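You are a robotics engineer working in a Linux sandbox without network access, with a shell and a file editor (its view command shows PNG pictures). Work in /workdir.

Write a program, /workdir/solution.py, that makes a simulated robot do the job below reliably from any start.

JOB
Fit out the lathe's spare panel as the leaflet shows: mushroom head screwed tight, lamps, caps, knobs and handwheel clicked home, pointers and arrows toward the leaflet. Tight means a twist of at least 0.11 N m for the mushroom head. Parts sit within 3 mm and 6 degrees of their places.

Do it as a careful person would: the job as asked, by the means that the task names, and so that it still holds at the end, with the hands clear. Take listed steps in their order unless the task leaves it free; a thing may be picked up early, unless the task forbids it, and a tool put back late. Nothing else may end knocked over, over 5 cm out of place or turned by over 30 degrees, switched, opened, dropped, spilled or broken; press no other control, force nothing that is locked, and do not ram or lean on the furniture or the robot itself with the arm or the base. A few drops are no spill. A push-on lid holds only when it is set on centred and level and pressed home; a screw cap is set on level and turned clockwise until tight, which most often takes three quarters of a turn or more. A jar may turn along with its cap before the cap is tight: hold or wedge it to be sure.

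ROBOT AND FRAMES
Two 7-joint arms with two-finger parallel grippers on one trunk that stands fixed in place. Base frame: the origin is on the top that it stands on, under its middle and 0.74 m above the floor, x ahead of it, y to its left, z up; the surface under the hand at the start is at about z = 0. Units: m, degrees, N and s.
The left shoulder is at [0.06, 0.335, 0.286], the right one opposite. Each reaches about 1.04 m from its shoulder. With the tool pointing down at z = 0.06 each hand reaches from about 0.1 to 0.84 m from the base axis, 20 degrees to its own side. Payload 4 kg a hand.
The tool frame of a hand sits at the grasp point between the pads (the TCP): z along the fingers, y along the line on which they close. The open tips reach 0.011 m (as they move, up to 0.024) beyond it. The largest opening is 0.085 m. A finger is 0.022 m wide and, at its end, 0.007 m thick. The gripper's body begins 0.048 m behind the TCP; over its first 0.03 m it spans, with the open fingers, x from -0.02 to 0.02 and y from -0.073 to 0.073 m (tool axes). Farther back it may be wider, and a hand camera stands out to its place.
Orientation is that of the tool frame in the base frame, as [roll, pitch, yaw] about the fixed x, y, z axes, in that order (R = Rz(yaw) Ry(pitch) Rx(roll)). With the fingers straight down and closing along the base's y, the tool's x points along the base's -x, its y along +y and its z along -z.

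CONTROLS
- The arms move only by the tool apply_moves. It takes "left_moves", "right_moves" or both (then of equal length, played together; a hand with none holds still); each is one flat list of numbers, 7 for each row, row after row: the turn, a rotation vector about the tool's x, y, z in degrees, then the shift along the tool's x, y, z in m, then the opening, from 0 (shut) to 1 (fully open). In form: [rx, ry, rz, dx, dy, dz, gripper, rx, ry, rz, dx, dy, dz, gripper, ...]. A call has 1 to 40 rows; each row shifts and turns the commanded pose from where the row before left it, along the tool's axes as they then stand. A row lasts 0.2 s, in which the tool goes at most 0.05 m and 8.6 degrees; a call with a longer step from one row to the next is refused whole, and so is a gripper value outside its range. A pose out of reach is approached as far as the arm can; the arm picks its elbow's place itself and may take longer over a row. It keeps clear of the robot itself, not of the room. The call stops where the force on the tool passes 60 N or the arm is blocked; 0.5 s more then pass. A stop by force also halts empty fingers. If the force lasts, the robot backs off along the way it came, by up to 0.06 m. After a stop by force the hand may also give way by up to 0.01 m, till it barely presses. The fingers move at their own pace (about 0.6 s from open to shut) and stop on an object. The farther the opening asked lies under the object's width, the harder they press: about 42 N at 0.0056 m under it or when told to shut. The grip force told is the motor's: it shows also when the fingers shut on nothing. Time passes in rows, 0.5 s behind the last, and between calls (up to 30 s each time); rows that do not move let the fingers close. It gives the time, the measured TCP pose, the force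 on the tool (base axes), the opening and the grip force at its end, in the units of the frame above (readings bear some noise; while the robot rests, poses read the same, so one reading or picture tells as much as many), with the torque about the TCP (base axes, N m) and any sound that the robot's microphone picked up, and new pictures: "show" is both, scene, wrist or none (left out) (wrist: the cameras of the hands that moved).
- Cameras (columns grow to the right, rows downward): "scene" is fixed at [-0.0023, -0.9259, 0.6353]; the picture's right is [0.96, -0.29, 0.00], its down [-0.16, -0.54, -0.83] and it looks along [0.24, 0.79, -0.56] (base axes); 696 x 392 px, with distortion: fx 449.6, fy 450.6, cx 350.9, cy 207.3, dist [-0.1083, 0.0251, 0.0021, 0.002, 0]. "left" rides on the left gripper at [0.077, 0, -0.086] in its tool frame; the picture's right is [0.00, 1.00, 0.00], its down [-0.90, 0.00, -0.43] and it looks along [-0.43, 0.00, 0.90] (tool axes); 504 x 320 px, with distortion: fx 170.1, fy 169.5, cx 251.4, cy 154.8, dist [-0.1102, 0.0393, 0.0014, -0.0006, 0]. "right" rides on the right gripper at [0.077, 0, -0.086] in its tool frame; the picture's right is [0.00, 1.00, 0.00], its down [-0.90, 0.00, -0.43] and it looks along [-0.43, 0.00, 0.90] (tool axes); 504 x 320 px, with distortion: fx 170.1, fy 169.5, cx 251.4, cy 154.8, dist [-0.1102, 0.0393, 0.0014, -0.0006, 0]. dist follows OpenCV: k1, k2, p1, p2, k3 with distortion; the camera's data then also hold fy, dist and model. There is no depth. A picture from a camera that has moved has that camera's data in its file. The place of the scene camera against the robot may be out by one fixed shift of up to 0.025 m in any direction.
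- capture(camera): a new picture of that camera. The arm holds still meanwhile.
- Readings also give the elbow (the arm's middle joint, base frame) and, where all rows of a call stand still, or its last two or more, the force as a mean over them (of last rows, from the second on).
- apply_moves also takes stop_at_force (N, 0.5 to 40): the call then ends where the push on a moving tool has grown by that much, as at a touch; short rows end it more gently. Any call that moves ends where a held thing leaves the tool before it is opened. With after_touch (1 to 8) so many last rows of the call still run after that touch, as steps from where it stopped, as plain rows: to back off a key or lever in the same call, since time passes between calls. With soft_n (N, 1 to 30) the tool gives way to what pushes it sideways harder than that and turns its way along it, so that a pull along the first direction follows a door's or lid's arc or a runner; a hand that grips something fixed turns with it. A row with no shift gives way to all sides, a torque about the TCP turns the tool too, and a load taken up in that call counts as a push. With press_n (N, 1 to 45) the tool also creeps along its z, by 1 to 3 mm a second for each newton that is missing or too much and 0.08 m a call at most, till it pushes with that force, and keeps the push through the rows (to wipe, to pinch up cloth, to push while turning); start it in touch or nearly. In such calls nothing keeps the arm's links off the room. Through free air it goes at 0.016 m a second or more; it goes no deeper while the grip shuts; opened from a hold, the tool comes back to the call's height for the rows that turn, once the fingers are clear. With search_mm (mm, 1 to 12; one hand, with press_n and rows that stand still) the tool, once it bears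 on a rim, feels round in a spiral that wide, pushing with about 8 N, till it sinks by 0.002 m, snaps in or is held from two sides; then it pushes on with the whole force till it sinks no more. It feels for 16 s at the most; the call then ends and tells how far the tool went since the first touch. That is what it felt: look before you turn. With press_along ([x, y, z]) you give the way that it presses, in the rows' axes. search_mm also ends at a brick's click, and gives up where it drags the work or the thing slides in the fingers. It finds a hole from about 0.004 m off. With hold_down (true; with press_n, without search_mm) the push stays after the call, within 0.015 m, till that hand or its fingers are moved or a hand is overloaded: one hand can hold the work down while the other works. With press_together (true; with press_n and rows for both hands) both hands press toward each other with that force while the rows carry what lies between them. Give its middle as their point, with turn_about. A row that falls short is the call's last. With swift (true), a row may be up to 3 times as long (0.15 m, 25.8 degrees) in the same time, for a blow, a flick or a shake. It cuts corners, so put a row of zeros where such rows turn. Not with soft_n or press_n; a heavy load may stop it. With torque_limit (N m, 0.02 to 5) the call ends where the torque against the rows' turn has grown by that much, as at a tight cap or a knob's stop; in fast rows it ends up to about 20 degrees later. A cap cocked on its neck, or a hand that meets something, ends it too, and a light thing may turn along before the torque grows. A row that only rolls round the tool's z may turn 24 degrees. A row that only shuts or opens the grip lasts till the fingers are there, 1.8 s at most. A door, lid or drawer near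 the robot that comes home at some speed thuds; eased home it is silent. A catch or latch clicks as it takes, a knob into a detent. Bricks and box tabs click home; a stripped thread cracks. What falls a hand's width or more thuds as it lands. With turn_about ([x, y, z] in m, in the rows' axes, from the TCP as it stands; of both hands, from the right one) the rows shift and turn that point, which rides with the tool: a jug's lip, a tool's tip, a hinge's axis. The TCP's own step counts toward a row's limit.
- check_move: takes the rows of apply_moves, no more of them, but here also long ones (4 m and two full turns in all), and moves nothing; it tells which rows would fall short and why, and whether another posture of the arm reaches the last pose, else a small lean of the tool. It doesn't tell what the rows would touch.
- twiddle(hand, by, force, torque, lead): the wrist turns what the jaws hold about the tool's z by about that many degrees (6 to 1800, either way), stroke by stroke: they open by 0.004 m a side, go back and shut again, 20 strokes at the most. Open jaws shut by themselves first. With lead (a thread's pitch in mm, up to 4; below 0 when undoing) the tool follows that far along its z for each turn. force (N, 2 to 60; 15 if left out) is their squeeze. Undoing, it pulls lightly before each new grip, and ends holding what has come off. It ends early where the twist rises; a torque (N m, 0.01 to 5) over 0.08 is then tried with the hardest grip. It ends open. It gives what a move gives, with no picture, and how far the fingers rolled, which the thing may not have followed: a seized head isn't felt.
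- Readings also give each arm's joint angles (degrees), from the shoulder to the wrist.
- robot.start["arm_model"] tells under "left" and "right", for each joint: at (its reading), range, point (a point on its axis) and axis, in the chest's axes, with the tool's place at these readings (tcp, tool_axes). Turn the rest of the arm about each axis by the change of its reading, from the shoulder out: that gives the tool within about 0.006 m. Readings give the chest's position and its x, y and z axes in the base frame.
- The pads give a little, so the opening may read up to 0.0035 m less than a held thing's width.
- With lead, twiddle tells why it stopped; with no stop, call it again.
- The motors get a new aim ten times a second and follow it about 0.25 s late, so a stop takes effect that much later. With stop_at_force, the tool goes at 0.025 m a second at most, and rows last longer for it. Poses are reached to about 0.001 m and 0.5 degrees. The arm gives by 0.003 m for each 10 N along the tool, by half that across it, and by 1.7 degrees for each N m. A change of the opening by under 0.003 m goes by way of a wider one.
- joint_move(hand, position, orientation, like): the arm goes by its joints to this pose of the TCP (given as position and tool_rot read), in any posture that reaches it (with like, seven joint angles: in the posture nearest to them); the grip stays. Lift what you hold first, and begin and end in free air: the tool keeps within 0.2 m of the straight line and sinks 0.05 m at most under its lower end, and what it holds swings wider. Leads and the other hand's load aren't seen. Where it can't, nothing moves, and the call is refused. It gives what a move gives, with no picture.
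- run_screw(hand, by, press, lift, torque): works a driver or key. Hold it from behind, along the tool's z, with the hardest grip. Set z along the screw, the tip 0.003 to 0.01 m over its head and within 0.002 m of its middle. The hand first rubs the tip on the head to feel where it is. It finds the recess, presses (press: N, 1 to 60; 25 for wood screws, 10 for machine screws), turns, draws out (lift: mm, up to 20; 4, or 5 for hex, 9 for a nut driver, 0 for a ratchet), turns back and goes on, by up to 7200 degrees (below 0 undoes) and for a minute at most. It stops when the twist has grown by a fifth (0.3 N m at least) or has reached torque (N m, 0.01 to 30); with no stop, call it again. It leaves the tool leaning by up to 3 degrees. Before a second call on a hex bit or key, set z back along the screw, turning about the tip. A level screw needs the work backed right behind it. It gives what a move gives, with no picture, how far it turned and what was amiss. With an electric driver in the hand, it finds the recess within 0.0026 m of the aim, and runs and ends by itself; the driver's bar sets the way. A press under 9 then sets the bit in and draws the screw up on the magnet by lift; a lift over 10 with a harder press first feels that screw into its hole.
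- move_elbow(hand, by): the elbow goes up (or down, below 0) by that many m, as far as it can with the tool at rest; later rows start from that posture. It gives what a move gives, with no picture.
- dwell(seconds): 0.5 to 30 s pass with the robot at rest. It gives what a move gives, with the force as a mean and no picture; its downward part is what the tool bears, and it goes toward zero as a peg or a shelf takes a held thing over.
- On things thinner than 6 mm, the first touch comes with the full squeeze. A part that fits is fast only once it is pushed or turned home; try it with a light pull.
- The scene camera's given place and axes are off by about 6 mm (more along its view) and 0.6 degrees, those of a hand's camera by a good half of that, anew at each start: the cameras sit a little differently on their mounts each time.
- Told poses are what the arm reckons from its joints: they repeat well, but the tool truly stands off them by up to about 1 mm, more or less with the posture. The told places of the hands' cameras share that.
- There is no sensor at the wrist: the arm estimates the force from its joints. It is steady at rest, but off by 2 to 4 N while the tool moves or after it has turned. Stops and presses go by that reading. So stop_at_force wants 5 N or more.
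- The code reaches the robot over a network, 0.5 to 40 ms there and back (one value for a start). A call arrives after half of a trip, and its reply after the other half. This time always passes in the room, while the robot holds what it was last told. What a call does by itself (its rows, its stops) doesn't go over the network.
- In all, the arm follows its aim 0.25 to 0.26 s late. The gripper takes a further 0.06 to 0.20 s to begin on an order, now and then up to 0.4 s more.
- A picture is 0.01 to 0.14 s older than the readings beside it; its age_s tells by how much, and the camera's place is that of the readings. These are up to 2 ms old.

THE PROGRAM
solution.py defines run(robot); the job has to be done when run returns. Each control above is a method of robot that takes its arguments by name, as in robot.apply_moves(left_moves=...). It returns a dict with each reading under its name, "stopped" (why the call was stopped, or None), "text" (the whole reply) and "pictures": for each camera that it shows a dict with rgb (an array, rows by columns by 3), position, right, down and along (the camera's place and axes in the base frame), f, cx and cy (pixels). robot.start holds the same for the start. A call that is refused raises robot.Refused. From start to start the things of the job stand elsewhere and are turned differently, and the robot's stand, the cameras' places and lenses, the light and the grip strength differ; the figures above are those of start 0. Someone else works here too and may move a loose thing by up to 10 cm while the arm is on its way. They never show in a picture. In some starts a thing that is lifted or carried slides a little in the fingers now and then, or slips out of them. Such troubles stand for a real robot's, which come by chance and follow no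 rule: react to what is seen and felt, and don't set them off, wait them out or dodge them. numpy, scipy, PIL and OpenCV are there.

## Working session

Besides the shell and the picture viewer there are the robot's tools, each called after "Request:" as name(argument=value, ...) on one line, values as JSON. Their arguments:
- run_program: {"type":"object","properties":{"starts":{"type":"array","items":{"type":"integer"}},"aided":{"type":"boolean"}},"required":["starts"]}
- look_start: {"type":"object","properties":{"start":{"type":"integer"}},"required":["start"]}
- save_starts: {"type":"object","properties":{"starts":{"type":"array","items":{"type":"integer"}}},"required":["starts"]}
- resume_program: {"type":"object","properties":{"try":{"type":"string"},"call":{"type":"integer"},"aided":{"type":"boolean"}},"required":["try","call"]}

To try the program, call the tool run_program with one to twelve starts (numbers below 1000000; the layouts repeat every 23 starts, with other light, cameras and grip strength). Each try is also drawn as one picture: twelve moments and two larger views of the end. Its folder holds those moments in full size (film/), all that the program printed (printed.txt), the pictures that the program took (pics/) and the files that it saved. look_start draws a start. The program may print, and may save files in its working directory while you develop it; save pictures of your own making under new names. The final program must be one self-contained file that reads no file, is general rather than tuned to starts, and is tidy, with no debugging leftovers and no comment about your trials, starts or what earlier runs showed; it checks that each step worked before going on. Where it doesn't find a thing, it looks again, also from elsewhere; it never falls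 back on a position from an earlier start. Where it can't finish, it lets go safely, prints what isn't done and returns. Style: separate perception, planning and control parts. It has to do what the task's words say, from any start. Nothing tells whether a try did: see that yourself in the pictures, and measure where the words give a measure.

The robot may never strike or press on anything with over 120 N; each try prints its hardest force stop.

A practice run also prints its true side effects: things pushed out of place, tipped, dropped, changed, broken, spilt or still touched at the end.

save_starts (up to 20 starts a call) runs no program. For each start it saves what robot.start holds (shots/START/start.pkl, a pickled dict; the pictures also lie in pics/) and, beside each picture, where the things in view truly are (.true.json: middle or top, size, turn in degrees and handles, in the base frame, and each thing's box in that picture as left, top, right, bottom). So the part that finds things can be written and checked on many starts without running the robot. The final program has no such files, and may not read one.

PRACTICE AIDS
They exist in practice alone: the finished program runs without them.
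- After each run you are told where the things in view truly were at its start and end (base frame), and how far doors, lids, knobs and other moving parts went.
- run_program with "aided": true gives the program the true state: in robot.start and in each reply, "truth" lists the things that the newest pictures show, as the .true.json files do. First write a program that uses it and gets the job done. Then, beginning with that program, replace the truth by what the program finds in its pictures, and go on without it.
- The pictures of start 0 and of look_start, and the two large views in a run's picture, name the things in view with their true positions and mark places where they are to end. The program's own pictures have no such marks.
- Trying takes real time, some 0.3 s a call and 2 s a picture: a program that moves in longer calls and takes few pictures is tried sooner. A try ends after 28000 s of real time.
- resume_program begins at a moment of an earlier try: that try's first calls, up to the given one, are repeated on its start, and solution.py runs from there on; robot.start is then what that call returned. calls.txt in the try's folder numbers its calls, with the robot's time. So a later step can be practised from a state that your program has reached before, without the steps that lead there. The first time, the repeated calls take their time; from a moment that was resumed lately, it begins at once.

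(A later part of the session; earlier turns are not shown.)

```bash
cd /workdir && cat src/p2_view.py src/p3_find.py src/p3y_parts.py src/p3z_bench.py
```

```text
# ======================================================================================
# Perception
# ======================================================================================

@dataclass
class Mount:
    """Where a hand's camera sits in its tool frame."""
    pose: np.ndarray = field(default_factory=CAMERA_IN_TOOL.copy)
    panel: np.ndarray = None    # the panel's pose as this hand reckons it, once the mount is measured


class View:
    """A picture of a hand's camera, with the pose and opening of the hand that took it."""

    def __init__(self, picture, tool, opening, mount):
        self.rgb = np.asarray(picture["rgb"], np.float32)
        self.focal = np.array([picture["f"], picture.get("fy", picture["f"])], float)
        self.centre = np.array([picture["cx"], picture["cy"]]) - 0.5
        self.distortion = np.asarray(picture.get("dist", np.zeros(5)), float)
        self.tool, self.opening, self.mount = tool, opening, mount

    @property
    def pose(self):
        return self.tool @ self.mount.pose

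    @property
    def eye(self):
        return self.pose[:3, 3]

    def moved(self, tool, mount=None):
        """The same picture as if taken from another pose of the hand, or with another mount."""
        other = copy.copy(self)
        other.tool, other.mount = tool, mount or self.mount
        return other

    def pixels(self, points):
        """The pixels of points given in the camera's frame."""
        flat = points[..., :2] / np.maximum(points[..., 2:], 1e-3)
        x, y = flat[..., 0], flat[..., 1]
        k1, k2, p1, p2, k3 = self.distortion
        r2 = np.minimum(x * x + y * y, 4.5)
        scale = 1 + r2 * (k1 + r2 * (k2 + r2 * k3))
        bent = np.stack([x * scale + 2 * p1 * x * y + p2 * (r2 + 2 * x * x),
                         y * scale + 2 * p2 * x * y + p1 * (r2 + 2 * y * y)], -1)
        return np.clip(bent * self.focal + self.centre, -3000, 3000)

    def project(self, points):
        return self.pixels(carry(inverse(self.pose), points))

    def depth(self, points):
        return (np.asarray(points) - self.eye) @ self.pose[:3, 2]

    @cached_property
    def open_sky(self):
        """1 where the picture is clear of its border and of the hand."""
        mask = np.zeros(self.rgb.shape[:2], np.uint8)
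        mask[2:-2, 2:-2] = 1
        for solid in hand_solids(round(self.opening / MM))[:7]:
            points = carry(inverse(CAMERA_IN_TOOL), solid * MM)
            rays = points / np.maximum(points[:, 2:], 0.01)
            hull = rays[ConvexHull(rays[:, :2]).vertices]
            border = np.vstack([np.linspace(a, b, 12) for a, b in zip(hull, np.roll(hull, -1, axis=0))])
            cv2.fillPoly(mask, [self.pixels(border).round().astype(np.int32)], 0)
        return cv2.erode(mask, np.ones((7, 7), np.uint8))

    @cached_property
    def well_inside(self):
        return cv2.erode(self.open_sky, np.ones((31, 31), np.uint8))

    @cached_property
    def slopes(self):
        smooth = cv2.GaussianBlur(self.rgb, (0, 0), 0.7)
        return [cv2.Sobel(smooth, cv2.CV_32F, dx, 1 - dx, ksize=3, scale=1 / 8) for dx in (1, 0)]

    def sees(self, points):
        """Which points are inside the picture and not behind the hand."""
        pixels = self.project(points)
        seen = np.all((pixels > 3) & (pixels < np.array(self.rgb.shape[1::-1]) - 4), axis=1) & (self.depth(points) > 0.02)
        doubtful = np.flatnonzero(seen & (sample(self.open_sky, pixels) == 0))
        if len(doubtful):
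            local = carry(inverse(self.tool), points[doubtful])
            for planes in hand_planes(round(self.opening / MM)):
                seen[doubtful] &= ~ray_hits(planes, local, self.mount.pose[:3, 3], 1.2 * MM)
        return seen

    def covers(self, points, screens):
        """Which points lie well inside the picture, steeply enough below the camera and not behind a screen."""
        covered = ((sample(self.well_inside, self.project(points)) > 0) & (self.depth(points) > 0.03)
                   & (unit(self.eye - points)[:, 2] > 0.63))
        covered[covered] = ~screened(points[covered], self.eye, screens)
        return covered


def sample(image, pixels, method=cv2.INTER_LINEAR):
    flat = np.asarray(pixels, np.float32).reshape(-1, 2)
    width = min(max(len(flat), 1), 1024)
    padded = np.vstack([flat, np.zeros((-len(flat) % width if len(flat) else 1, 2), np.float32)])
    values = cv2.remap(image, padded.reshape(-1, width, 2), None, method)
    return values.reshape(len(padded), -1)[:len(flat)].reshape(np.shape(pixels)[:-1] + image.shape[2:])


def edge_strength(slopes, tints):
    """How strongly colour slopes speak for edges; where a tint is known, they must lean its way."""
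    along_tint = np.where(np.any(tints != 0, -1), np.sum(slopes * tints, -1), np.inf)
    return np.clip(3 * along_tint, 0.0, np.linalg.norm(slopes, axis=-1))


class Edges:
    """The edges of a shape that one view should show, and where it does show them."""

    def __init__(self, view, shape, pose, hidden=None):
        self.view = view
        points, tangents, outward, lengths, tints = shape.edges(carry(inverse(pose), view.eye))
        world = carry(pose, points)
        keep = view.sees(world)
        if hidden is not None:
            keep &= ~hidden(world, view.eye)
        self.points, self.tints = points[keep], tints[keep]
        self.pixels = view.project(world[keep])
        step = 0.1 * MM
        run = view.project(carry(pose, self.points + step * tangents[keep])) - self.pixels
        out = view.project(carry(pose, self.points + step * outward[keep])) - self.pixels
        normals = unit(run[:, ::-1] * [1, -1])
        self.normals = normals * np.sign(np.sum(normals * out, 1))[:, None]
        self.lengths = np.linalg.norm(run, axis=1) / step * lengths[keep]
        self.found, self.weights = self.pixels, np.zeros(len(self.points))

    def search(self, reach):
        """Looks for the edges up to `reach` pixels to either side."""
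        step = 0.25
        offsets = np.arange(-reach - 0.75, reach + 0.76, step)
        spots = self.pixels[:, None] + offsets[None, :, None] * self.normals[:, None]
        aside = 0.6 * self.normals[:, None, ::-1] * [1, -1]
        profile = sum(sample(self.view.rgb, spots + side * aside, cv2.INTER_CUBIC) for side in (-1, 1)) / 2
        strength = edge_strength((profile[:, :-6] - profile[:, 6:]) / (6 * step), self.tints[:, None])
        offsets = offsets[3:-3]
        rows = np.arange(len(strength))
        middle = strength[:, 1:-1]
        peaks = middle * (middle >= strength[:, :-2]) * (middle > strength[:, 2:])
        best = np.argmax(np.sqrt(peaks) * np.exp(-0.5 * (offsets[1:-1] / reach) ** 2), axis=1)
        before, peak, after = (strength[rows, best + k] for k in range(3))
        fine = (after - before) / (2 * np.maximum(2 * peak - before - after, 1e-6))
        self.found = self.pixels + (offsets[best + 1] + step * np.clip(fine, -0.5, 0.5))[:, None] * self.normals
        self.weights = self.lengths * credit(peaks[rows, best])
        return self

    def misses(self, in_camera):
        """The distances in pixels from the edges found, for a pose of the shape in the camera's frame."""
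        return np.sum((self.view.pixels(carry(in_camera, self.points)) - self.found) * self.normals, 1)


def credit(strength):
    """0 for a slope within the picture's grain, toward 1 for a plain edge."""
    return strength ** 2 / (strength ** 2 + 7.0 ** 2)


def robust_fit(misses, weights, spreads, start, tolerance):
    """The parameters, expected within `spreads` of zero, that bring most `misses` to zero."""
    values = np.array(start, float)
    for _ in range(4):
        base = misses(values)
        slopes = np.stack([(misses(values + step) - base) / 0.01 for step in 0.01 * np.diag(spreads)], 1)
        scaled = np.zeros(len(values))
        for _ in range(4):
            trust = weights / (1 + ((base + slopes @ scaled) / tolerance) ** 2) ** 2 / 0.5 ** 2
            normal = slopes.T @ (trust[:, None] * slopes) + np.eye(len(values))
            scaled = -np.linalg.solve(normal, slopes.T @ (trust * base) + values / spreads)
        values = values + scaled * spreads
        if np.abs(slopes @ scaled).max(initial=0) < 0.1:
            break
    return values


def nudge(values):
    """A small pose change: three shifts, then a rotation vector."""
    return frame(values[:3], spin(values[3:6]))


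def slide(pose, values):
    """A pose shifted along the base axes and turned about its own upright."""
    return frame(pose[:3, 3] + values[:3], spin(UP * values[3]) @ pose[:3, :3])


def share_met(edges, misses):
    weights = np.concatenate([e.weights for e in edges])
    return np.sum(weights * np.exp(-0.5 * (misses / 0.7) ** 2)) / max(sum(e.lengths.sum() for e in edges), 1.0)


def fit_pose(views, shape, place, spreads, reaches, hidden=None):
    """Fits `place(parameters)` to the edges; gives the pose, the share of edges met and their length."""
    values = np.zeros(len(spreads))
    for reach in reaches:
        edges = [Edges(view, shape, place(values), hidden).search(reach) for view in views]
        cameras = [inverse(view.pose) for view in views]

        def misses(trial):
            pose = place(trial)
            return np.concatenate([e.misses(camera @ pose) for e, camera in zip(edges, cameras)])

        weights = np.concatenate([e.weights for e in edges])
        values = robust_fit(misses, weights, np.asarray(spreads), values, 0.6 * reach)
    return place(values), share_met(edges, misses(values)), sum(e.lengths.sum() for e in edges)


def fit_mount(views, panel, hidden):
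    """Fits the mount of the camera that took the views together with the panel; also gives the share of edges met."""
    spreads = np.r_[[10 * MM] * 2, 0.7 * MM, 0.05, [4 * MM] * 2, 7 * MM, [np.radians(0.4)] * 3,
                    [0.3 * MM] * 3 * len(views)]
    values = np.zeros(len(spreads))
    mount = Mount()
    views = [view.moved(view.tool, mount) for view in views]
    tools = [inverse(view.tool) for view in views]

    def panel_in(trial, index):
        return shift(*trial[10 + 3 * index:13 + 3 * index]) @ slide(panel, trial)

    def misses(trial):
        camera = inverse(CAMERA_IN_TOOL @ nudge(trial[4:10]))
        return np.concatenate([e.misses(camera @ tools[i] @ panel_in(trial, i)) for i, e in enumerate(edges)])

    for reach in (16, 12, 10, 8, 6, 4, 3, 2, 1.5):
        edges = [Edges(view, PANEL, panel_in(values, i), hidden).search(reach) for i, view in enumerate(views)]
        weights = np.concatenate([e.weights for e in edges])
        values = robust_fit(misses, weights, spreads, values, 0.6 * reach)
        mount.pose, mount.panel = CAMERA_IN_TOOL @ nudge(values[4:10]), slide(panel, values)
    return mount, share_met(edges, misses(values))


def calibrate(views, panel, hidden):
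    """The camera's mount with the panel's pose, from several first guesses if need be; None if nothing fits."""
    best, most = None, 0.55
    for x, y in itertools.product((0, -0.012, 0.012), repeat=2):
        mount, share = fit_mount(views, shift(x, y) @ panel, hidden)
        if share > most:
            best, most = mount, share
        if most > 0.75:
            break
    return best

def hues(rgb):
    """How far red, green, blue and yellow stand out in each pixel, whatever the brightness."""
    red, green, blue = np.moveaxis(np.log(rgb + 0.08), -1, 0)
    return {"red": red - np.maximum(green, blue), "green": green - np.maximum(red, blue),
            "blue": blue - np.maximum(red, green), "yellow": np.minimum(red, green) - blue}


def panel_guesses(view):
    """Poses at which the panel's outline has dark inside it and its prints lie on spots of matching colour."""
    step = 3 * MM
    points = grid(np.arange(-0.2, 1.1, step), np.arange(-0.9, 0.9, step), PANEL_TOP)
    pixels = view.project(points)
    clear = (sample(view.open_sky, pixels) > 0) & (view.depth(points) > 0.05)
    white = np.percentile(view.rgb[view.open_sky > 0], 80, axis=0)
    spots = {}
    for name, hue in hues(cv2.blur(sample(view.rgb, pixels), (2, 2)) / white).items():
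        small = cv2.morphologyEx(np.float32(np.maximum(hue, 0)), cv2.MORPH_TOPHAT, np.ones((17, 17), np.uint8))
        spots[name] = cv2.GaussianBlur(ramp(small, 0.05, 0.3) * clear, (0, 0), 4)
    prints = [("green", START), ("red", HOLD), ("blue", JOG), ("yellow", RESET), ("yellow", BADGE)]
    turns = np.array([turn("z", angle) @ shift(-HOLD[0] * MM, -HOLD[1] * MM) for angle in range(0, 360, 2)])
    brightness = np.log(sample(view.rgb, pixels).mean(2) + 10)
    corners = rectangle(*PANEL_SIZE[:2])
    border = np.vstack([along(a, b, 40)[0] for a, b in zip(corners, np.roll(corners, 1, axis=0))])

    def read(chart, poses, places):
        local = np.c_[at_height(np.multiply(places, MM), 0), np.ones(len(places))]
        return sample(chart, (np.einsum("aij,pj->api", poses, local)[..., 1::-1] - points[0, 0, 1::-1]) / step)

    guesses = []
    for row, column in peaks_of(spots["red"], 9, 0.02)[:300]:
        poses = frame(points[row, column]) @ turns
        darker = np.clip(read(brightness, poses, 1.15 * border) - read(brightness, poses, 0.9 * border), -0.3, 0.3)
        score = 20 * darker.mean(1) + sum(np.log(np.minimum(read(spots[name], poses, [place])[:, 0], 0.5) + 0.02)
                                          for name, place in prints)
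        guesses.append((score.max(), poses[np.argmax(score)]))
    return [pose for _, pose in sorted(guesses, key=lambda guess: -guess[0])[:6]]


def peaks_of(scores, size, floor):
    """The cells of the local maxima above `floor`, the highest first."""
    cells = np.argwhere((scores == maximum_filter(scores, size)) & (scores > floor))
    return cells[np.argsort(-scores[tuple(cells.T)])]


def find_panel(views):
    best, most = None, 180.0
    for view in views:
        for guess in panel_guesses(view):
            pose, share, length = fit_pose([view], PANEL_FROM_AFAR, lambda values: slide(guess, values),
                                           [0.01, 0.01, 0.004, 0.1], (7, 5, 3, 2, 1.5))
            if share > 0.45 and share * length > most:
                best, most = raised(pose, PANEL_TOP - pose[2, 3]), share * length
    return best


def find_leaflet(views, panel):
    """The leaflet's pose, from its dark pictures on the white sheet somewhere behind the panel."""
    def ring_of(outline, scale):
        corners = outline.mean(0) + scale * (outline - outline.mean(0))
        return np.vstack([corners, (corners + np.roll(corners, 1, axis=0)) / 2])

    dark, light = (carry(LEAFLET_FACE, at_height(np.vstack([ring_of(p, scale) for p in LEAFLET_PICTURES]), 0) * MM)
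                   for scale in (0.8, 1.25))
    places = carry(panel, grid(np.arange(-0.25, 0.25, 0.008), np.arange(0.14, 0.45, 0.008), -PANEL_TOP)).reshape(-1, 3)
    guesses = []
    for angle in range(-40, 41, 4):
        rotation = turn("z", heading(panel) + angle)[:3, :3]
        total, count = 0.0, 12.0
        for view in views:
            brightness = np.log(view.rgb.mean(2) + 10)
            inner, outer = (view.project(places[:, None] + points @ rotation.T) for points in (dark, light))
            seen = sample(view.open_sky, inner) * sample(view.open_sky, outer)
            contrast = np.clip(sample(brightness, outer) - sample(brightness, inner), -0.5, 0.5)
            total, count = total + (seen * contrast).sum(1), count + seen.sum(1)
        guesses.append(((total / count).max(), frame(places[np.argmax(total / count)], rotation)))
    best, most = None, 80.0
    for _, guess in sorted(guesses, key=lambda guess: -guess[0])[:4]:
        face, share, length = fit_pose(views, LEAFLET, lambda values: slide(guess, values) @ LEAFLET_FACE,
                                       [0.02, 0.02, 1e-6, 0.1], (5, 4, 3, 2))
        if share > 0.3 and share * length > most:
            best, most = face @ inverse(LEAFLET_FACE), share * length
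    return best



def fit_held(view, kind, held, squared, lifted):
    """A part's pose in the tool frame, starting from `held`; once lifted, it may have slid down or swung."""
    pivot = frame(kind.centre(held))
    downward = unit(-view.tool[2, :3] * [1, 0, 1])

    def place(values):
        moved = pivot @ nudge(np.r_[np.r_[values[:2], 0] + values[2] * downward, 0, values[3], 0]) @ inverse(pivot)
        return view.tool @ moved @ held @ frame(rotation=spin(UP * values[4]))

    spreads = [0.15 * MM, 0.1 * MM, 0.5 * MM, 0.004] if lifted else [0.3 * MM, 0.1 * MM, 1e-6, 1e-6]
    pose, share, _ = fit_pose([view], kind.shape, place, spreads + [0.015 if kind.directed and not squared else 1e-6],
                              (6, 4, 3, 2, 1.5) if lifted else (3, 2, 1.5))
    return inverse(view.tool) @ pose, share


def fit_panel(view, panel, hidden):
    """The panel's pose in a view, starting from a pose that is nearly right."""
    pose, share, length = fit_pose([view], PANEL, lambda values: slide(panel, values), [MM, MM, 0.05 * MM, 0.0005],
                                   (3, 2, 1.5), hidden)
    return pose if share > 0.45 and share * length > 60 else panel


@dataclass(eq=False)
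class Part:
    kind: Kind
    pose: np.ndarray
    certainty: float = 1.0
    seen_from: float = 1.0   # the distance of the camera that gave the pose

    @property
    def centre(self):
        return self.kind.centre(self.pose)

    @property
    def level(self):
        """The height of what it lies on: the bench or the panel."""
        return PANEL_TOP if self.centre[2] > PANEL_TOP else 0.0

    @property
    def solid(self):
        if self.kind.square:
            return block(self.pose, self.kind.shape.corners.min(0), self.kind.shape.corners.max(0))
        return drum(self.pose, self.kind.radius, self.kind.height)

    def resembles(self, other):
        return self.kind is other.kind and distance(self.pose, other.pose) < 5 * MM and angle_between(self.pose, other.pose) < 12

    def clashes(self, other):
        return min(self.solid.gaps(other.centre), other.solid.gaps(self.centre)) < 3 * MM


class Bench:
    """What is known of the things on the bench."""

    TOP = block(np.eye(4), (-2, -2, -1), (2, 2, 0))
    TRUNK = [drum(np.eye(4), 0.05, 0.085), block(np.eye(4), (-0.1, -0.03, 0.08), (0.068, 0.03, 0.108)),
             capsule((-0.01, 0, 0.1), (-0.21, 0, 0.9), 0.03)]

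    def __init__(self):
        self.panel = self.leaflet = None
        self.loose, self.fitted = [], {}

    @property
    def panel_box(self):
        return block(self.panel, np.multiply(PANEL_SIZE, (-0.5, -0.5, -1)) * MM, np.multiply(PANEL_SIZE, (0.5, 0.5, 0)) * MM)

    def area(self, level):
        """Where parts may lie: the panel's top, or the stretch of bench round the panel."""
        x, y = np.multiply(PANEL_SIZE[:2], MM / 2) - 2 * MM if level else (0.58, 0.35)
        return block(raised(self.panel, level - PANEL_TOP), (-x, -y, 0), (x, y, 0))

    def furniture(self):
        """The large things: the robot's trunk, the panel with its lugs, the wall behind it and the leaflet."""
        solids = list(self.TRUNK)
        if self.panel is not None:
            solids += [self.panel_box, block(self.panel, (-0.172, -0.012, -PANEL_TOP), (0.172, 0.012, 0.005 - PANEL_TOP)),
                       block(self.panel, (-2, 0.445, -1), (2, 1, 2))]
        if self.leaflet is not None:
            width, height = np.multiply(LEAFLET_SHEET, MM)
            solids += [block(self.leaflet @ LEAFLET_FACE, (-width / 2, 0, -0.004), (width / 2, height, 0), pad=0.006),
                       block(self.leaflet, (-width / 2, -0.02, 0), (width / 2, 0.1, 0.12), pad=0.006)]
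        elif self.panel is not None:
            solids += [block(self.panel @ shift(y=0.11, z=-PANEL_TOP) @ turn("x", 60), (-0.3, 0, -0.2), (0.3, 0.31, 0))]
        return solids

    def posts(self, apart_from=None):
        places = {seat.place: seat for seat in reversed(SEATS) if seat.place != apart_from}
        return [drum(seat.pose(self.panel, 0), 0.006 if seat.kind.square else 0.01, seat.entry * MM)
                for seat in places.values()] if self.panel is not None else []

    def fixtures(self):
        return [part.solid for part in self.fitted.values()] + self.posts()

    def things(self, part=None, seat=None):
        """The small things, less the given part and less the post of the given seat."""
        parts = [other for other in self.loose + list(self.fitted.values()) if other is not part]
        return [other.solid for other in parts] + self.posts(seat and seat.place)

    def spots(self):
        """Points all over the bench and the panel where parts may lie."""
        points = carry(self.panel, grid(np.arange(-0.56, 0.57, 0.02), np.arange(-0.32, 0.33, 0.02), 0.008 - PANEL_TOP))
        points[self.panel_box.gaps(points) < 0] += UP * PANEL_TOP
        return points[gaps(points, self.furniture()) > 0.005]

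    def hides_panel(self, points, eye):
        return screened(points, eye, [part.solid for part in self.fitted.values()])

    def lying_about(self, kind):
        """The loose parts of a kind, the surest first."""
        return sorted((part for part in self.loose if part.kind is kind), key=lambda part: -part.certainty)

    def update(self, found, gone):
        """Takes in parts that were found, in place of what was thought to lie there, and forgets those that are gone."""
        kept = [part for part in self.loose if part not in gone]
        for new in found:
            kept = [part for part in kept if not new.clashes(part)]
        self.loose = kept + found
```

```bash
cd /workdir && cat src/p3x_chart.py dev/devhook.py dev/trouble.py dev/ed.py
```

```text
LIKELY, SURE = 1.25, 1.55


def blur(image, sigma):
    return cv2.GaussianBlur(np.float32(image), (0, 0), sigma)


def grow(mask, pixels):
    kernel = cv2.getStructuringElement(cv2.MORPH_ELLIPSE, (2 * pixels + 1,) * 2)
    return cv2.dilate(np.uint8(mask), kernel) > 0


class Chart(View):
    """A view redrawn as if its camera looked straight down, with the colours of what lies on the bench."""

    FOCAL, HALF = 190.0, 260
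    TONES = {"red": (0.1, 0.4), "green": (0.1, 0.2), "blue": (0.17, 0.32), "yellow": (0.1, 0.4)}

    def __init__(self, view, bench, screens, level=0.0):
        span = np.arange(-self.HALF, self.HALF + 1) / self.FOCAL
        rays = np.stack(np.broadcast_arrays(span[None, :], -span[:, None], -1.0), -1)
        source = view.project(view.eye + rays)
        picture = {"rgb": sample(view.rgb, source, cv2.INTER_CUBIC).clip(0, 255), "f": self.FOCAL,
                   "cx": self.HALF + 0.5, "cy": self.HALF + 0.5}
        super().__init__(picture, frame(view.eye) @ DOWN, 0.0, Mount(np.eye(4)))
        self.in_sight = ((sample(view.open_sky, source) > 0) & (view.depth(view.eye + rays) > 0.3)
                         & (np.hypot(rays[..., 0], rays[..., 1]) < span[-3]))
        self.level, self.screens = level, [solid for solid in screens if solid.high[2] > level + MM]
        self.clear = (self.in_sight & self.silhouette([bench.area(level).corners])
                      & ~grow(self.silhouette([solid.corners for solid in self.screens]), 3))
        self.colours = self.tell_colours() if np.count_nonzero(self.clear) > 500 else {}
        self.layers = {name: np.float32(np.dstack([colour * self.clear, self.clear])) for name, colour in self.colours.items()}

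    def sees(self, points):
        seen = sample(np.uint8(self.in_sight), self.project(points), cv2.INTER_NEAREST) > 0
        return seen & ~screened(points, self.eye, self.screens, 1.5 * MM)

    def silhouette(self, hulls):
        """The pixels that some convex bodies, given by their corners, take up."""
        mask = np.zeros(self.rgb.shape[:2], np.uint8)
        ceiling = self.eye[2] - 0.03
        for corners in hulls:
            below, above = corners[corners[:, 2] <= ceiling], corners[corners[:, 2] > ceiling][:, None]
            cut = below + (above - below) * ((ceiling - below[:, 2:]) / (above[..., 2:] - below[:, 2:]))
            if len(below):
                pixels = self.project(np.vstack([below, cut.reshape(-1, 3)]))
                cv2.fillConvexPoly(mask, cv2.convexHull(np.int32(np.round(pixels * 16))), 1, shift=4)
        return mask > 0

    def outline_of(self, parts):
        return self.silhouette([carry(part.pose, solid) for part in parts for solid in part.kind.shape.solids])

    def point(self, pixel, height):
        """The point at a height that shows at a pixel."""
        return carry(self.pose, np.r_[(pixel - self.centre) / self.focal, 1] * (self.eye[2] - height))

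    def detail(self, image, scale, size):
        """An image less its local median; differences up to 127 / `scale` are told."""
        levels = np.uint8(np.clip(128.5 + scale * image * self.clear, 0, 255))
        return image - (cv2.medianBlur(levels, size) - np.float32(128)) / scale

    def tell_colours(self):
        """For each colour of part, how much each pixel looks like it; the surface serves as the white card."""
        relative = blur(self.rgb, 0.8) / np.median(self.rgb[self.clear], axis=0)
        logs, tones = np.log(relative + 0.03), hues(relative)
        colours = {name: ramp(tones[name], *span) for name, span in self.TONES.items()}
        plain = ramp(np.max(list(tones.values()), axis=0), 0.35, 0.2)
        cold, light = blur(logs[..., 2] - logs[..., 0], 0.8), logs.mean(2)
        colours["grey"], colours["white"] = (self.greys_on_panel if self.level else self.greys_on_bench)(plain, cold, light)
        return {name: np.float32(colour) for name, colour in colours.items()}

    def greys_on_bench(self, plain, cold, light):
        """Grey and white parts are colder in hue than the bench, which their shadows are not."""
        bare = self.clear & (np.abs(cold) < 0.04) & (plain > 0.5)
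        cold, light = (image - blur(image * bare, 12) / (blur(bare, 12) + 0.01) for image in (cold, light))
        spot = self.detail(light, 100, 25)
        grey = plain * np.max([ramp(cold, 0.035, 0.095), ramp(light, -0.7, -1.2), ramp(light, 0.25, 0.4)], axis=0)
        pale = ramp(cold, 0.008, 0.045) + ramp(spot, 0.04, 0.2) + 0.5 * ramp(spot, -0.06, -0.2)
        larger_parts = grow(~grow((cold < 0.13) & (plain > 0.5) & (light > -1), 4), 8)
        return grey, np.minimum(pale, 1) * ~larger_parts

    def greys_on_panel(self, plain, cold, light):
        """The panel is bluish and glossy, so the parts are told from its shade close by."""
        cold, light = self.detail(cold, 300, 101), self.detail(light, 60, 101)
        return np.maximum(ramp(cold, -0.03, -0.09), ramp(np.abs(light), 0.25, 0.5)) * np.sqrt(plain), ramp(light, 0.15, 0.45)

    def seeds(self, kind, taken):
        """Pixels outside `taken` at which a patch of the kind's colour and size stands out."""
        radius = self.FOCAL * min(kind.radius, 0.03) / (self.eye[2] - self.level - kind.height / 2)
        free = np.float32(self.clear & ~taken)
        layers = cv2.pyrDown(np.dstack([self.colours[kind.colour] * free, free]))
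        inner, outer = (blur(layers, k * radius / 2) for k in (0.55, 1.5))
        contrast = inner[..., 0] / (inner[..., 1] + 0.1) - outer[..., 0] / (outer[..., 1] + 0.1)
        return 2 * peaks_of(contrast * (inner[..., 1] > 0.35), int(radius / 2) + 3, 0.1)[:8, ::-1]

    def shifted(self, kind, pose, pixels):
        centre = kind.centre(pose)
        return frame(self.point(self.project(centre) + pixels, centre[2]) - centre) @ pose

    def patch(self, kind, pose, offsets=np.zeros((1, 2))):
        """For each offset: how much more of the kind's colour lies inside its outline than around it, and the share in sight."""
        hulls = [self.project(carry(pose, solid)) for solid in kind.shape.solids]
        low, high = np.vstack(hulls).min(0) - 6, np.vstack(hulls).max(0) + 6
        spots = grid(*np.linspace(low, high, 22).T)[..., :2].reshape(-1, 2)
        outside = np.min([(spots @ sides[:, :2].T + sides[:, 2]).max(1) for sides in (ConvexHull(h).equations for h in hulls)], axis=0)
        inner, outer = (sample(self.layers[kind.colour], spots[chosen] + offsets[:, None]).sum(1)
                        for chosen in (outside < 0, (outside > 2) & (outside < 6)))
        return inner[:, 0] / (inner[:, 1] + 1) - outer[:, 0] / (outer[:, 1] + 1), inner[:, 1] / (np.sum(outside < 0) + 1)

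    def settle(self, kind, pose):
        """The pose shifted onto the nearest patch of the kind's colour, with a score for the match."""
        steps = np.linspace(-1, 1, 9) * (3 + 0.5 * self.FOCAL * kind.radius / self.eye[2])
        offsets = grid(steps, steps)[..., :2].reshape(-1, 2)
        contrast, seen = self.patch(kind, pose, offsets)
        scores = contrast * (0.8 * ramp(seen, 0, 0.6) + 0.2 * seen)
        return scores.max(), self.shifted(kind, pose, offsets[np.argmax(scores)])

    def scan(self, kind, pose):
        """The pose shifted to where its edges meet most contrast, with that contrast."""
        edges = Edges(self, kind.shape, pose)
        offsets = grid(np.arange(-4.0, 5), np.arange(-4.0, 5))[..., :2].reshape(-1, 1, 2)
        across, down = (sample(slope, edges.pixels + offsets) for slope in self.slopes)
        inward = -(across * edges.normals[:, :1] + down * edges.normals[:, 1:])
        scores = credit(edge_strength(inward, edges.tints)) @ edges.lengths / (edges.lengths.sum() + 10)
        scores += self.patch(kind, pose, offsets[:, 0])[0] / 2
        pose = self.shifted(kind, pose, offsets[np.argmax(scores), 0])
        return scores.max() + 0.4 * self.print_score(kind, pose), pose

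    def print_score(self, kind, pose):
        """How well the print that faces the camera matches; middling where there is none to be seen."""
        for face in kind.shape.prints:
            points = carry(pose, face.points)
            seen = self.sees(points)
            if face.faces(pose, self.eye) and seen.mean() > 0.6:
                shades = np.log(sample(self.rgb, self.project(points[seen])) + 10) @ face.tint
                (spread, shared), (_, own) = np.cov(shades, face.pattern[seen])
                return shared / np.sqrt((spread + 0.03 ** 2) * own)
        return 0.35

    def guesses(self, kind, seed, rest):
        """The poses in which a part of the kind, turned to rest on one of its sides, may lie at a seed."""
        settled = []
        for yaw in range(0, 360 if kind.directed or 1 < lean(rest) < 179 else 1, 12):
            pose = kind.rested(turn("z", yaw) @ rest, self.level)
            centre = kind.centre(pose)
            settled.append(self.settle(kind, frame(self.point(seed, centre[2]) - centre) @ pose))
        least = max(max(score for score, _ in settled) - 0.12, 0.2 if kind is LAMP else 0.45)
        scores, poses = zip(*(self.scan(kind, pose) if score > least else (0.0, None) for score, pose in settled))
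        return [poses[index] for (index,) in peaks_of(np.array(scores), 3, 0.85 * max(scores))[:3]]

    def lacks(self, part):
        """Whether the chart shows that a part no longer lies where it was seen."""
        (contrast,), (seen,) = self.patch(part.kind, part.pose)
        near = np.linalg.norm(part.centre - self.eye) < (0.25 if part.kind is LAMP else 0.35)
        return part.level == self.level and near and seen > 0.6 and contrast < (0.15 if part.kind is LAMP else 0.4)


def rate(charts, kind, guess):
    """The part whose pose fits the edges near a guess, with a certainty from its colour, edges and print."""
    middle = frame(kind.centre(guess))
    tipped = 1 < lean(guess) < 179

    def place(values):
        swung = middle @ nudge(np.r_[values[:2], 0, 0, 0, values[2]]) @ inverse(middle) @ guess @ turn("z", values[3])
        return kind.rested(swung, charts[0].level)

    spreads = [2 * MM, 2 * MM, 0.15 if kind.directed or tipped else 1e-6, 10 if tipped and kind.directed and not kind.square else 1e-6]
    pose, share, _ = fit_pose(charts, kind.shape, place, spreads, (2 + 60 * kind.radius, 2, 1.5))
    contrasts, seen = np.hstack([chart.patch(kind, pose) for chart in charts])
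    marks = [chart.print_score(kind, pose) for chart in charts]
    contrast, mark = np.average([contrasts, marks], axis=1, weights=seen + 0.01)
    evidence = max(contrast + share + 0.7 * mark, 1.9 * min(contrast, 0.8) + 0.1 * share if kind is LAMP and not tipped else 0)
    far = min(np.linalg.norm(kind.centre(pose) - chart.eye) for chart in charts)
    doubt = 0.3 * (1 - seen.max()) + 0.4 * ramp(far, 0.28, 0.36) + 0.12 * (lean(guess) > 1)
    part = Part(kind, pose, evidence * ramp(seen.max(), 0.0, 0.75) - doubt, far)
    part.info = (contrast, share, mark, seen.max())
    return part


def charts_of(views, levels, bench, screens):
    charts = [Chart(view, bench, screens, level) for view in views for level in levels]
    return [chart for chart in charts if chart.colours]


def find_parts(view, bench, screens, sought=None):
    """The parts that a view shows anew or from nearer than before, and the known parts that it shows to be gone.

    A part of the kind that is sought may also have fallen over, or onto the panel.
    """
    chosen, gone = [], []
    for chart in charts_of([view], (0.0, PANEL_TOP) if sought else (0.0,), bench, screens):
        gone += filter(chart.lacks, bench.loose)
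        settled = [part for part in bench.loose if part not in gone
                   and part.seen_from < np.linalg.norm(part.centre - view.eye) + 0.02 and part.certainty > SURE]
        found = []
        for kinds, fallen in (([sought] if chart.level else KINDS, False), ([sought] if sought else [], True)):
            taken = grow(chart.outline_of(settled + [part for part in found if part.certainty > SURE + 0.2]), 3)
            found += [rate([chart], kind, guess) for kind in kinds for seed in chart.seeds(kind, taken)
                      for rest in (kind.tumbles if fallen else [np.eye(4)]) for guess in chart.guesses(kind, seed, rest)]
        taken = chart.outline_of(settled)
        for part in sorted(found, key=lambda part: (part.kind is LAMP) - part.certainty):
            outline = chart.outline_of([part])
            if part.certainty > LIKELY and grow(taken, 2)[outline].mean() < 0.4:
                chosen.append(part)
                taken |= outline
    return chosen, gone


def identify(views, suspect, bench, screens):
    """The part, in whatever pose, that best explains what the views show in a suspect's place; None if none does."""
    charts = charts_of(views, [suspect.level], bench, screens)
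    options = [(kind, np.eye(4)) for kind in KINDS if kind.colour == suspect.kind.colour]
    options += [(suspect.kind, rest) for rest in suspect.kind.tumbles]
    found = [rate(charts, kind, guess) for chart in charts for kind, rest in options
             for guess in chart.guesses(kind, chart.project(suspect.centre), rest)]
    return max((part for part in found if part.certainty > LIKELY), key=lambda part: part.certainty, default=None)

# ---- development harness (not part of the solution) ----
import pickle as _pk, builtins as _bi, time as _tm
_logf=open('log.txt','w')
def log(*a):
    _bi.print(*a,file=_logf,flush=True)
np.set_printoptions(precision=2,suppress=True,linewidth=170)
def show(T): return np.r_[T[:3,3]*1e3,np.degrees(rotation_vector(T[:3,:3]))]
class _Spy:
    KNOWN=('stopped','text','time','pictures','truth','chest','left_','right_','taken','joints allow')
    def __init__(s,r): s.r=r; s.start=r.start; s.Refused=r.Refused; s.n=0; s.truth=r.start.get('truth'); s.last=r.start
    def __getattr__(s,name):
        def f(**kw):
            s.n+=1
            side=kw.get('hand') or kw.get('camera') or ('left' if 'left_moves' in kw else 'right')
            opts={k:(np.round(v,3).tolist() if not isinstance(v,(str,bool)) else v) for k,v in kw.items() if not k.endswith('_moves') and k not in('hand','camera')}
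            try: r=getattr(s.r,name)(**kw)
            except Exception as e:
                log(f'#{s.n}',name,side,opts,'REFUSED',e); raise
            if r.get('truth'): s.truth=r['truth']
            extra={k:v for k,v in r.items() if not any(w in k for w in s.KNOWN)}
            extra.update({k:v for k,v in r.items() if k.startswith(side+'_') and k[len(side)+1:] not in('position','tool_rot','contact_force','moment','opening','grip_force','joint angles','elbow','mean force')})
            if 'time' in r:
                s.last=r
                log(f"#{s.n} {r['time']} {name[:5]} {side[0]} n{len(kw.get(side+'_moves',[]))//7}",opts or '',np.array(r[side+'_position'])*1e3,r[side+'_tool_rot'],'F',r.get(side+'_mean force',r[side+'_contact_force']),'Mz',r[side+'_moment'][2],'w',round(r[side+'_opening']*1e3,1),np.round(r[side+'_joint angles']).astype(int).tolist(),'STOP '+r['stopped'] if r['stopped'] else '',extra or '')
            elif name!='capture' and 'every row' not in r['text']: log(f'#{s.n}',name,r['text'][:300])
            return r
        return f
_viewf=open('views.pkl','wb'); _nv=[0]
_look=Hand.look
def _look2(self):
    v=_look(self); v.index=_nv[0]; _nv[0]+=1
    _pk.dump(dict(pic=dict(rgb=v.rgb.astype(np.uint8),f=v.focal[0],fy=v.focal[1],cx=v.centre[0]+.5,cy=v.centre[1]+.5,dist=v.distortion),tool=v.tool,opening=v.opening,side=self.side,mount=self.mount.pose,truth=self.robot.truth,call=self.robot.n),_viewf); _viewf.flush()
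    log(f'#{self.robot.n} view',v.index,self.side,[(t['name'],carry(inverse(v.tool),t['centre'])*1e3,t['yaw'],t['tilt']) for t in self.robot.truth or [] if np.linalg.norm(t['centre']-v.tool[:3,3])<.035] or '',[('TIPPED',t['name'],t['centre'],t['tilt']) for t in self.robot.truth or [] if t['tilt']>8] or '')
    return v
Hand.look=_look2

def print(*a):
    log('PRINT',*a); str(a[0]).startswith("Not") and _bi.print(*a)
def _wrap(owner,name,after):
    f=getattr(owner,name) if owner else globals()[name]
    def g(*a,**k):
        t=_tm.process_time(); r=f(*a,**k); log(f'   {name} ({_tm.process_time()-t:.1f}s)',*after(r,*a)); return r
    setattr(owner,name,g) if owner else globals().__setitem__(name,g)
_wrap(None,'fit_held',lambda r,v,k,h,*a:(k.name,'d',(r[0][:3,3]-h[:3,3])*1e3,show(inverse(h)@r[0])[3:],round(r[1],2)))
_wrap(None,'fit_panel',lambda r,v,p,h:(show(inverse(p)@r),))
_wrap(None,'fit_mount',lambda r,v,*a:(show(r[0].panel),round(r[1],2),show(inverse(CAMERA_IN_TOOL)@r[0].pose)))
_wrap(None,'find_parts',lambda r,*a:([f'{p.kind.name} {(p.centre*1e3).round()} h{heading(p.pose):.0f} l{lean(p.pose):.0f} c{p.certainty:.2f} d{p.seen_from:.2f}' for p in r[0]],'gone',[p.kind.name for p in r[1]]))
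_wrap(None,'identify',lambda p,*a:(p and f'{p.kind.name} {(p.centre*1e3).round(1)} h{heading(p.pose):.0f} l{lean(p.pose):.0f} c{p.certainty:.2f} {np.round(p.info,2)}',))
_wrap(None,'find_panel',lambda r,*a:(None if r is None else show(r),))
_wrap(None,'find_leaflet',lambda r,*a:(None if r is None else show(r),))
_wrap(Planner,'plan',lambda r,s,part,seat,*a:('=====',seat.label,show(part.pose).round(),r and (r.side,r.grip.hold.width,r.grip.tilt,round(r.grip.tips[0]),r.grip.play,r.grip.rest,'seat' if r.seat else 'STAGE')))
_NAMES={k.name:k for k in (s.kind for s in SEATS)}
_spy=[None]; _job=[None]
_init=Job.__init__
def _init2(self,robot): _init(self,robot); _job[0]=self
Job.__init__=_init2
_run=run
def run(robot):
    _spy[0]=_Spy(robot); t=_tm.time()
    try: _run(_spy[0])
    except Exception:
        import traceback; log(traceback.format_exc()); _bi.print(traceback.format_exc()[-300:])
    b=_job[0].bench
    _pk.dump(dict(panel=b.panel,leaflet=b.leaflet,mounts={s:(h.mount.pose,h.mount.panel) for s,h in _job[0].rig.hands.items()},start={k:v for k,v in robot.start.items() if k!='pictures'}),open('end.pkl','wb'))
    log('END',_spy[0].n,'calls',_nv[0],'views',round(_tm.time()-t),'s real')

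# ---- practice: put each part down badly first, then let the job recover it ----
_fill=Job.fill; _grips=grips
def _fill2(self,seat):
    global grips
    rng=np.random.default_rng([int(1e4*abs(_spy[0].start['left_position'][2])),SEATS.index(seat)])
    mode=rng.choice(MODES)
    if mode=='side' and seat.fixing=='lay': mode='none'
    log('TROUBLE',seat.label,mode)
    try:
        if mode!='none':
            part=self.scout.find(seat,[])
            if mode=='side':
                G=[replace(g,rest=90) for g in _grips(part.kind,90) if g.rest==0]
                grips=lambda k,f=0:G if f==0 else _grips(k,f)
                opts=[self.planner.carry_plan(s,part,next(self.planner.free_spots(s,part)),None,[],30) for s in HANDS]
                grips=_grips
                plan=min(opts,key=lambda o:o[0])[1]
                if plan: self.carry_out(plan,[]); log('LAID',show(plan.target),plan.target[:3,2])
            else:
                plan=self.planner.plan(part,seat,self.rig.busy,[]); self.scout.ready(plan.side)
                h=Carry(self.bench,self.rig,plan); h.come_near(); self.bench.loose.remove(part); h.take()
                to=h.tool_for(plan.target); d=(h.hand.aim-to)[:3,3]*[1,1,0]
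                if mode=='panel': h.bring(raised(frame(unit(d)*rng.choice([0,.02,.035,.05])+np.r_[rng.uniform(-.004,.004,2),0])@to,HOVER))
                h.let_go(); self.scout.mislaid[part.kind]=h.pose[:3,3]; self.scout.look(h.hand,part.kind)
                log('DROPPED',[(t['name'],t['centre'],t['tilt']) for t in _spy[0].truth if t['name'] in part.kind.name],h.pose[:3,3])
    except Setback as e: log('trouble failed',e)
    _fill(self,seat)
Job.fill=_fill2
def edit(name,*pairs):
    import glob
    p=glob.glob(f'/workdir/src/{name}*')+glob.glob(f'/workdir/dev/{name}*'); p=p[0]; s=open(p).read()
    for pair in pairs:
        if len(pair)==2:
            a,b=pair; assert s.count(a)==1,(name,s.count(a),a); s=s.replace(a,b)
        else:
            a,e,b=pair; assert s.count(a)==1,(name,s.count(a),a); i=s.index(a); j=s.index(e,i+len(a)) if e else len(s); s=s[:i]+b+s[j:]
    open(p,'w').write(s)
```

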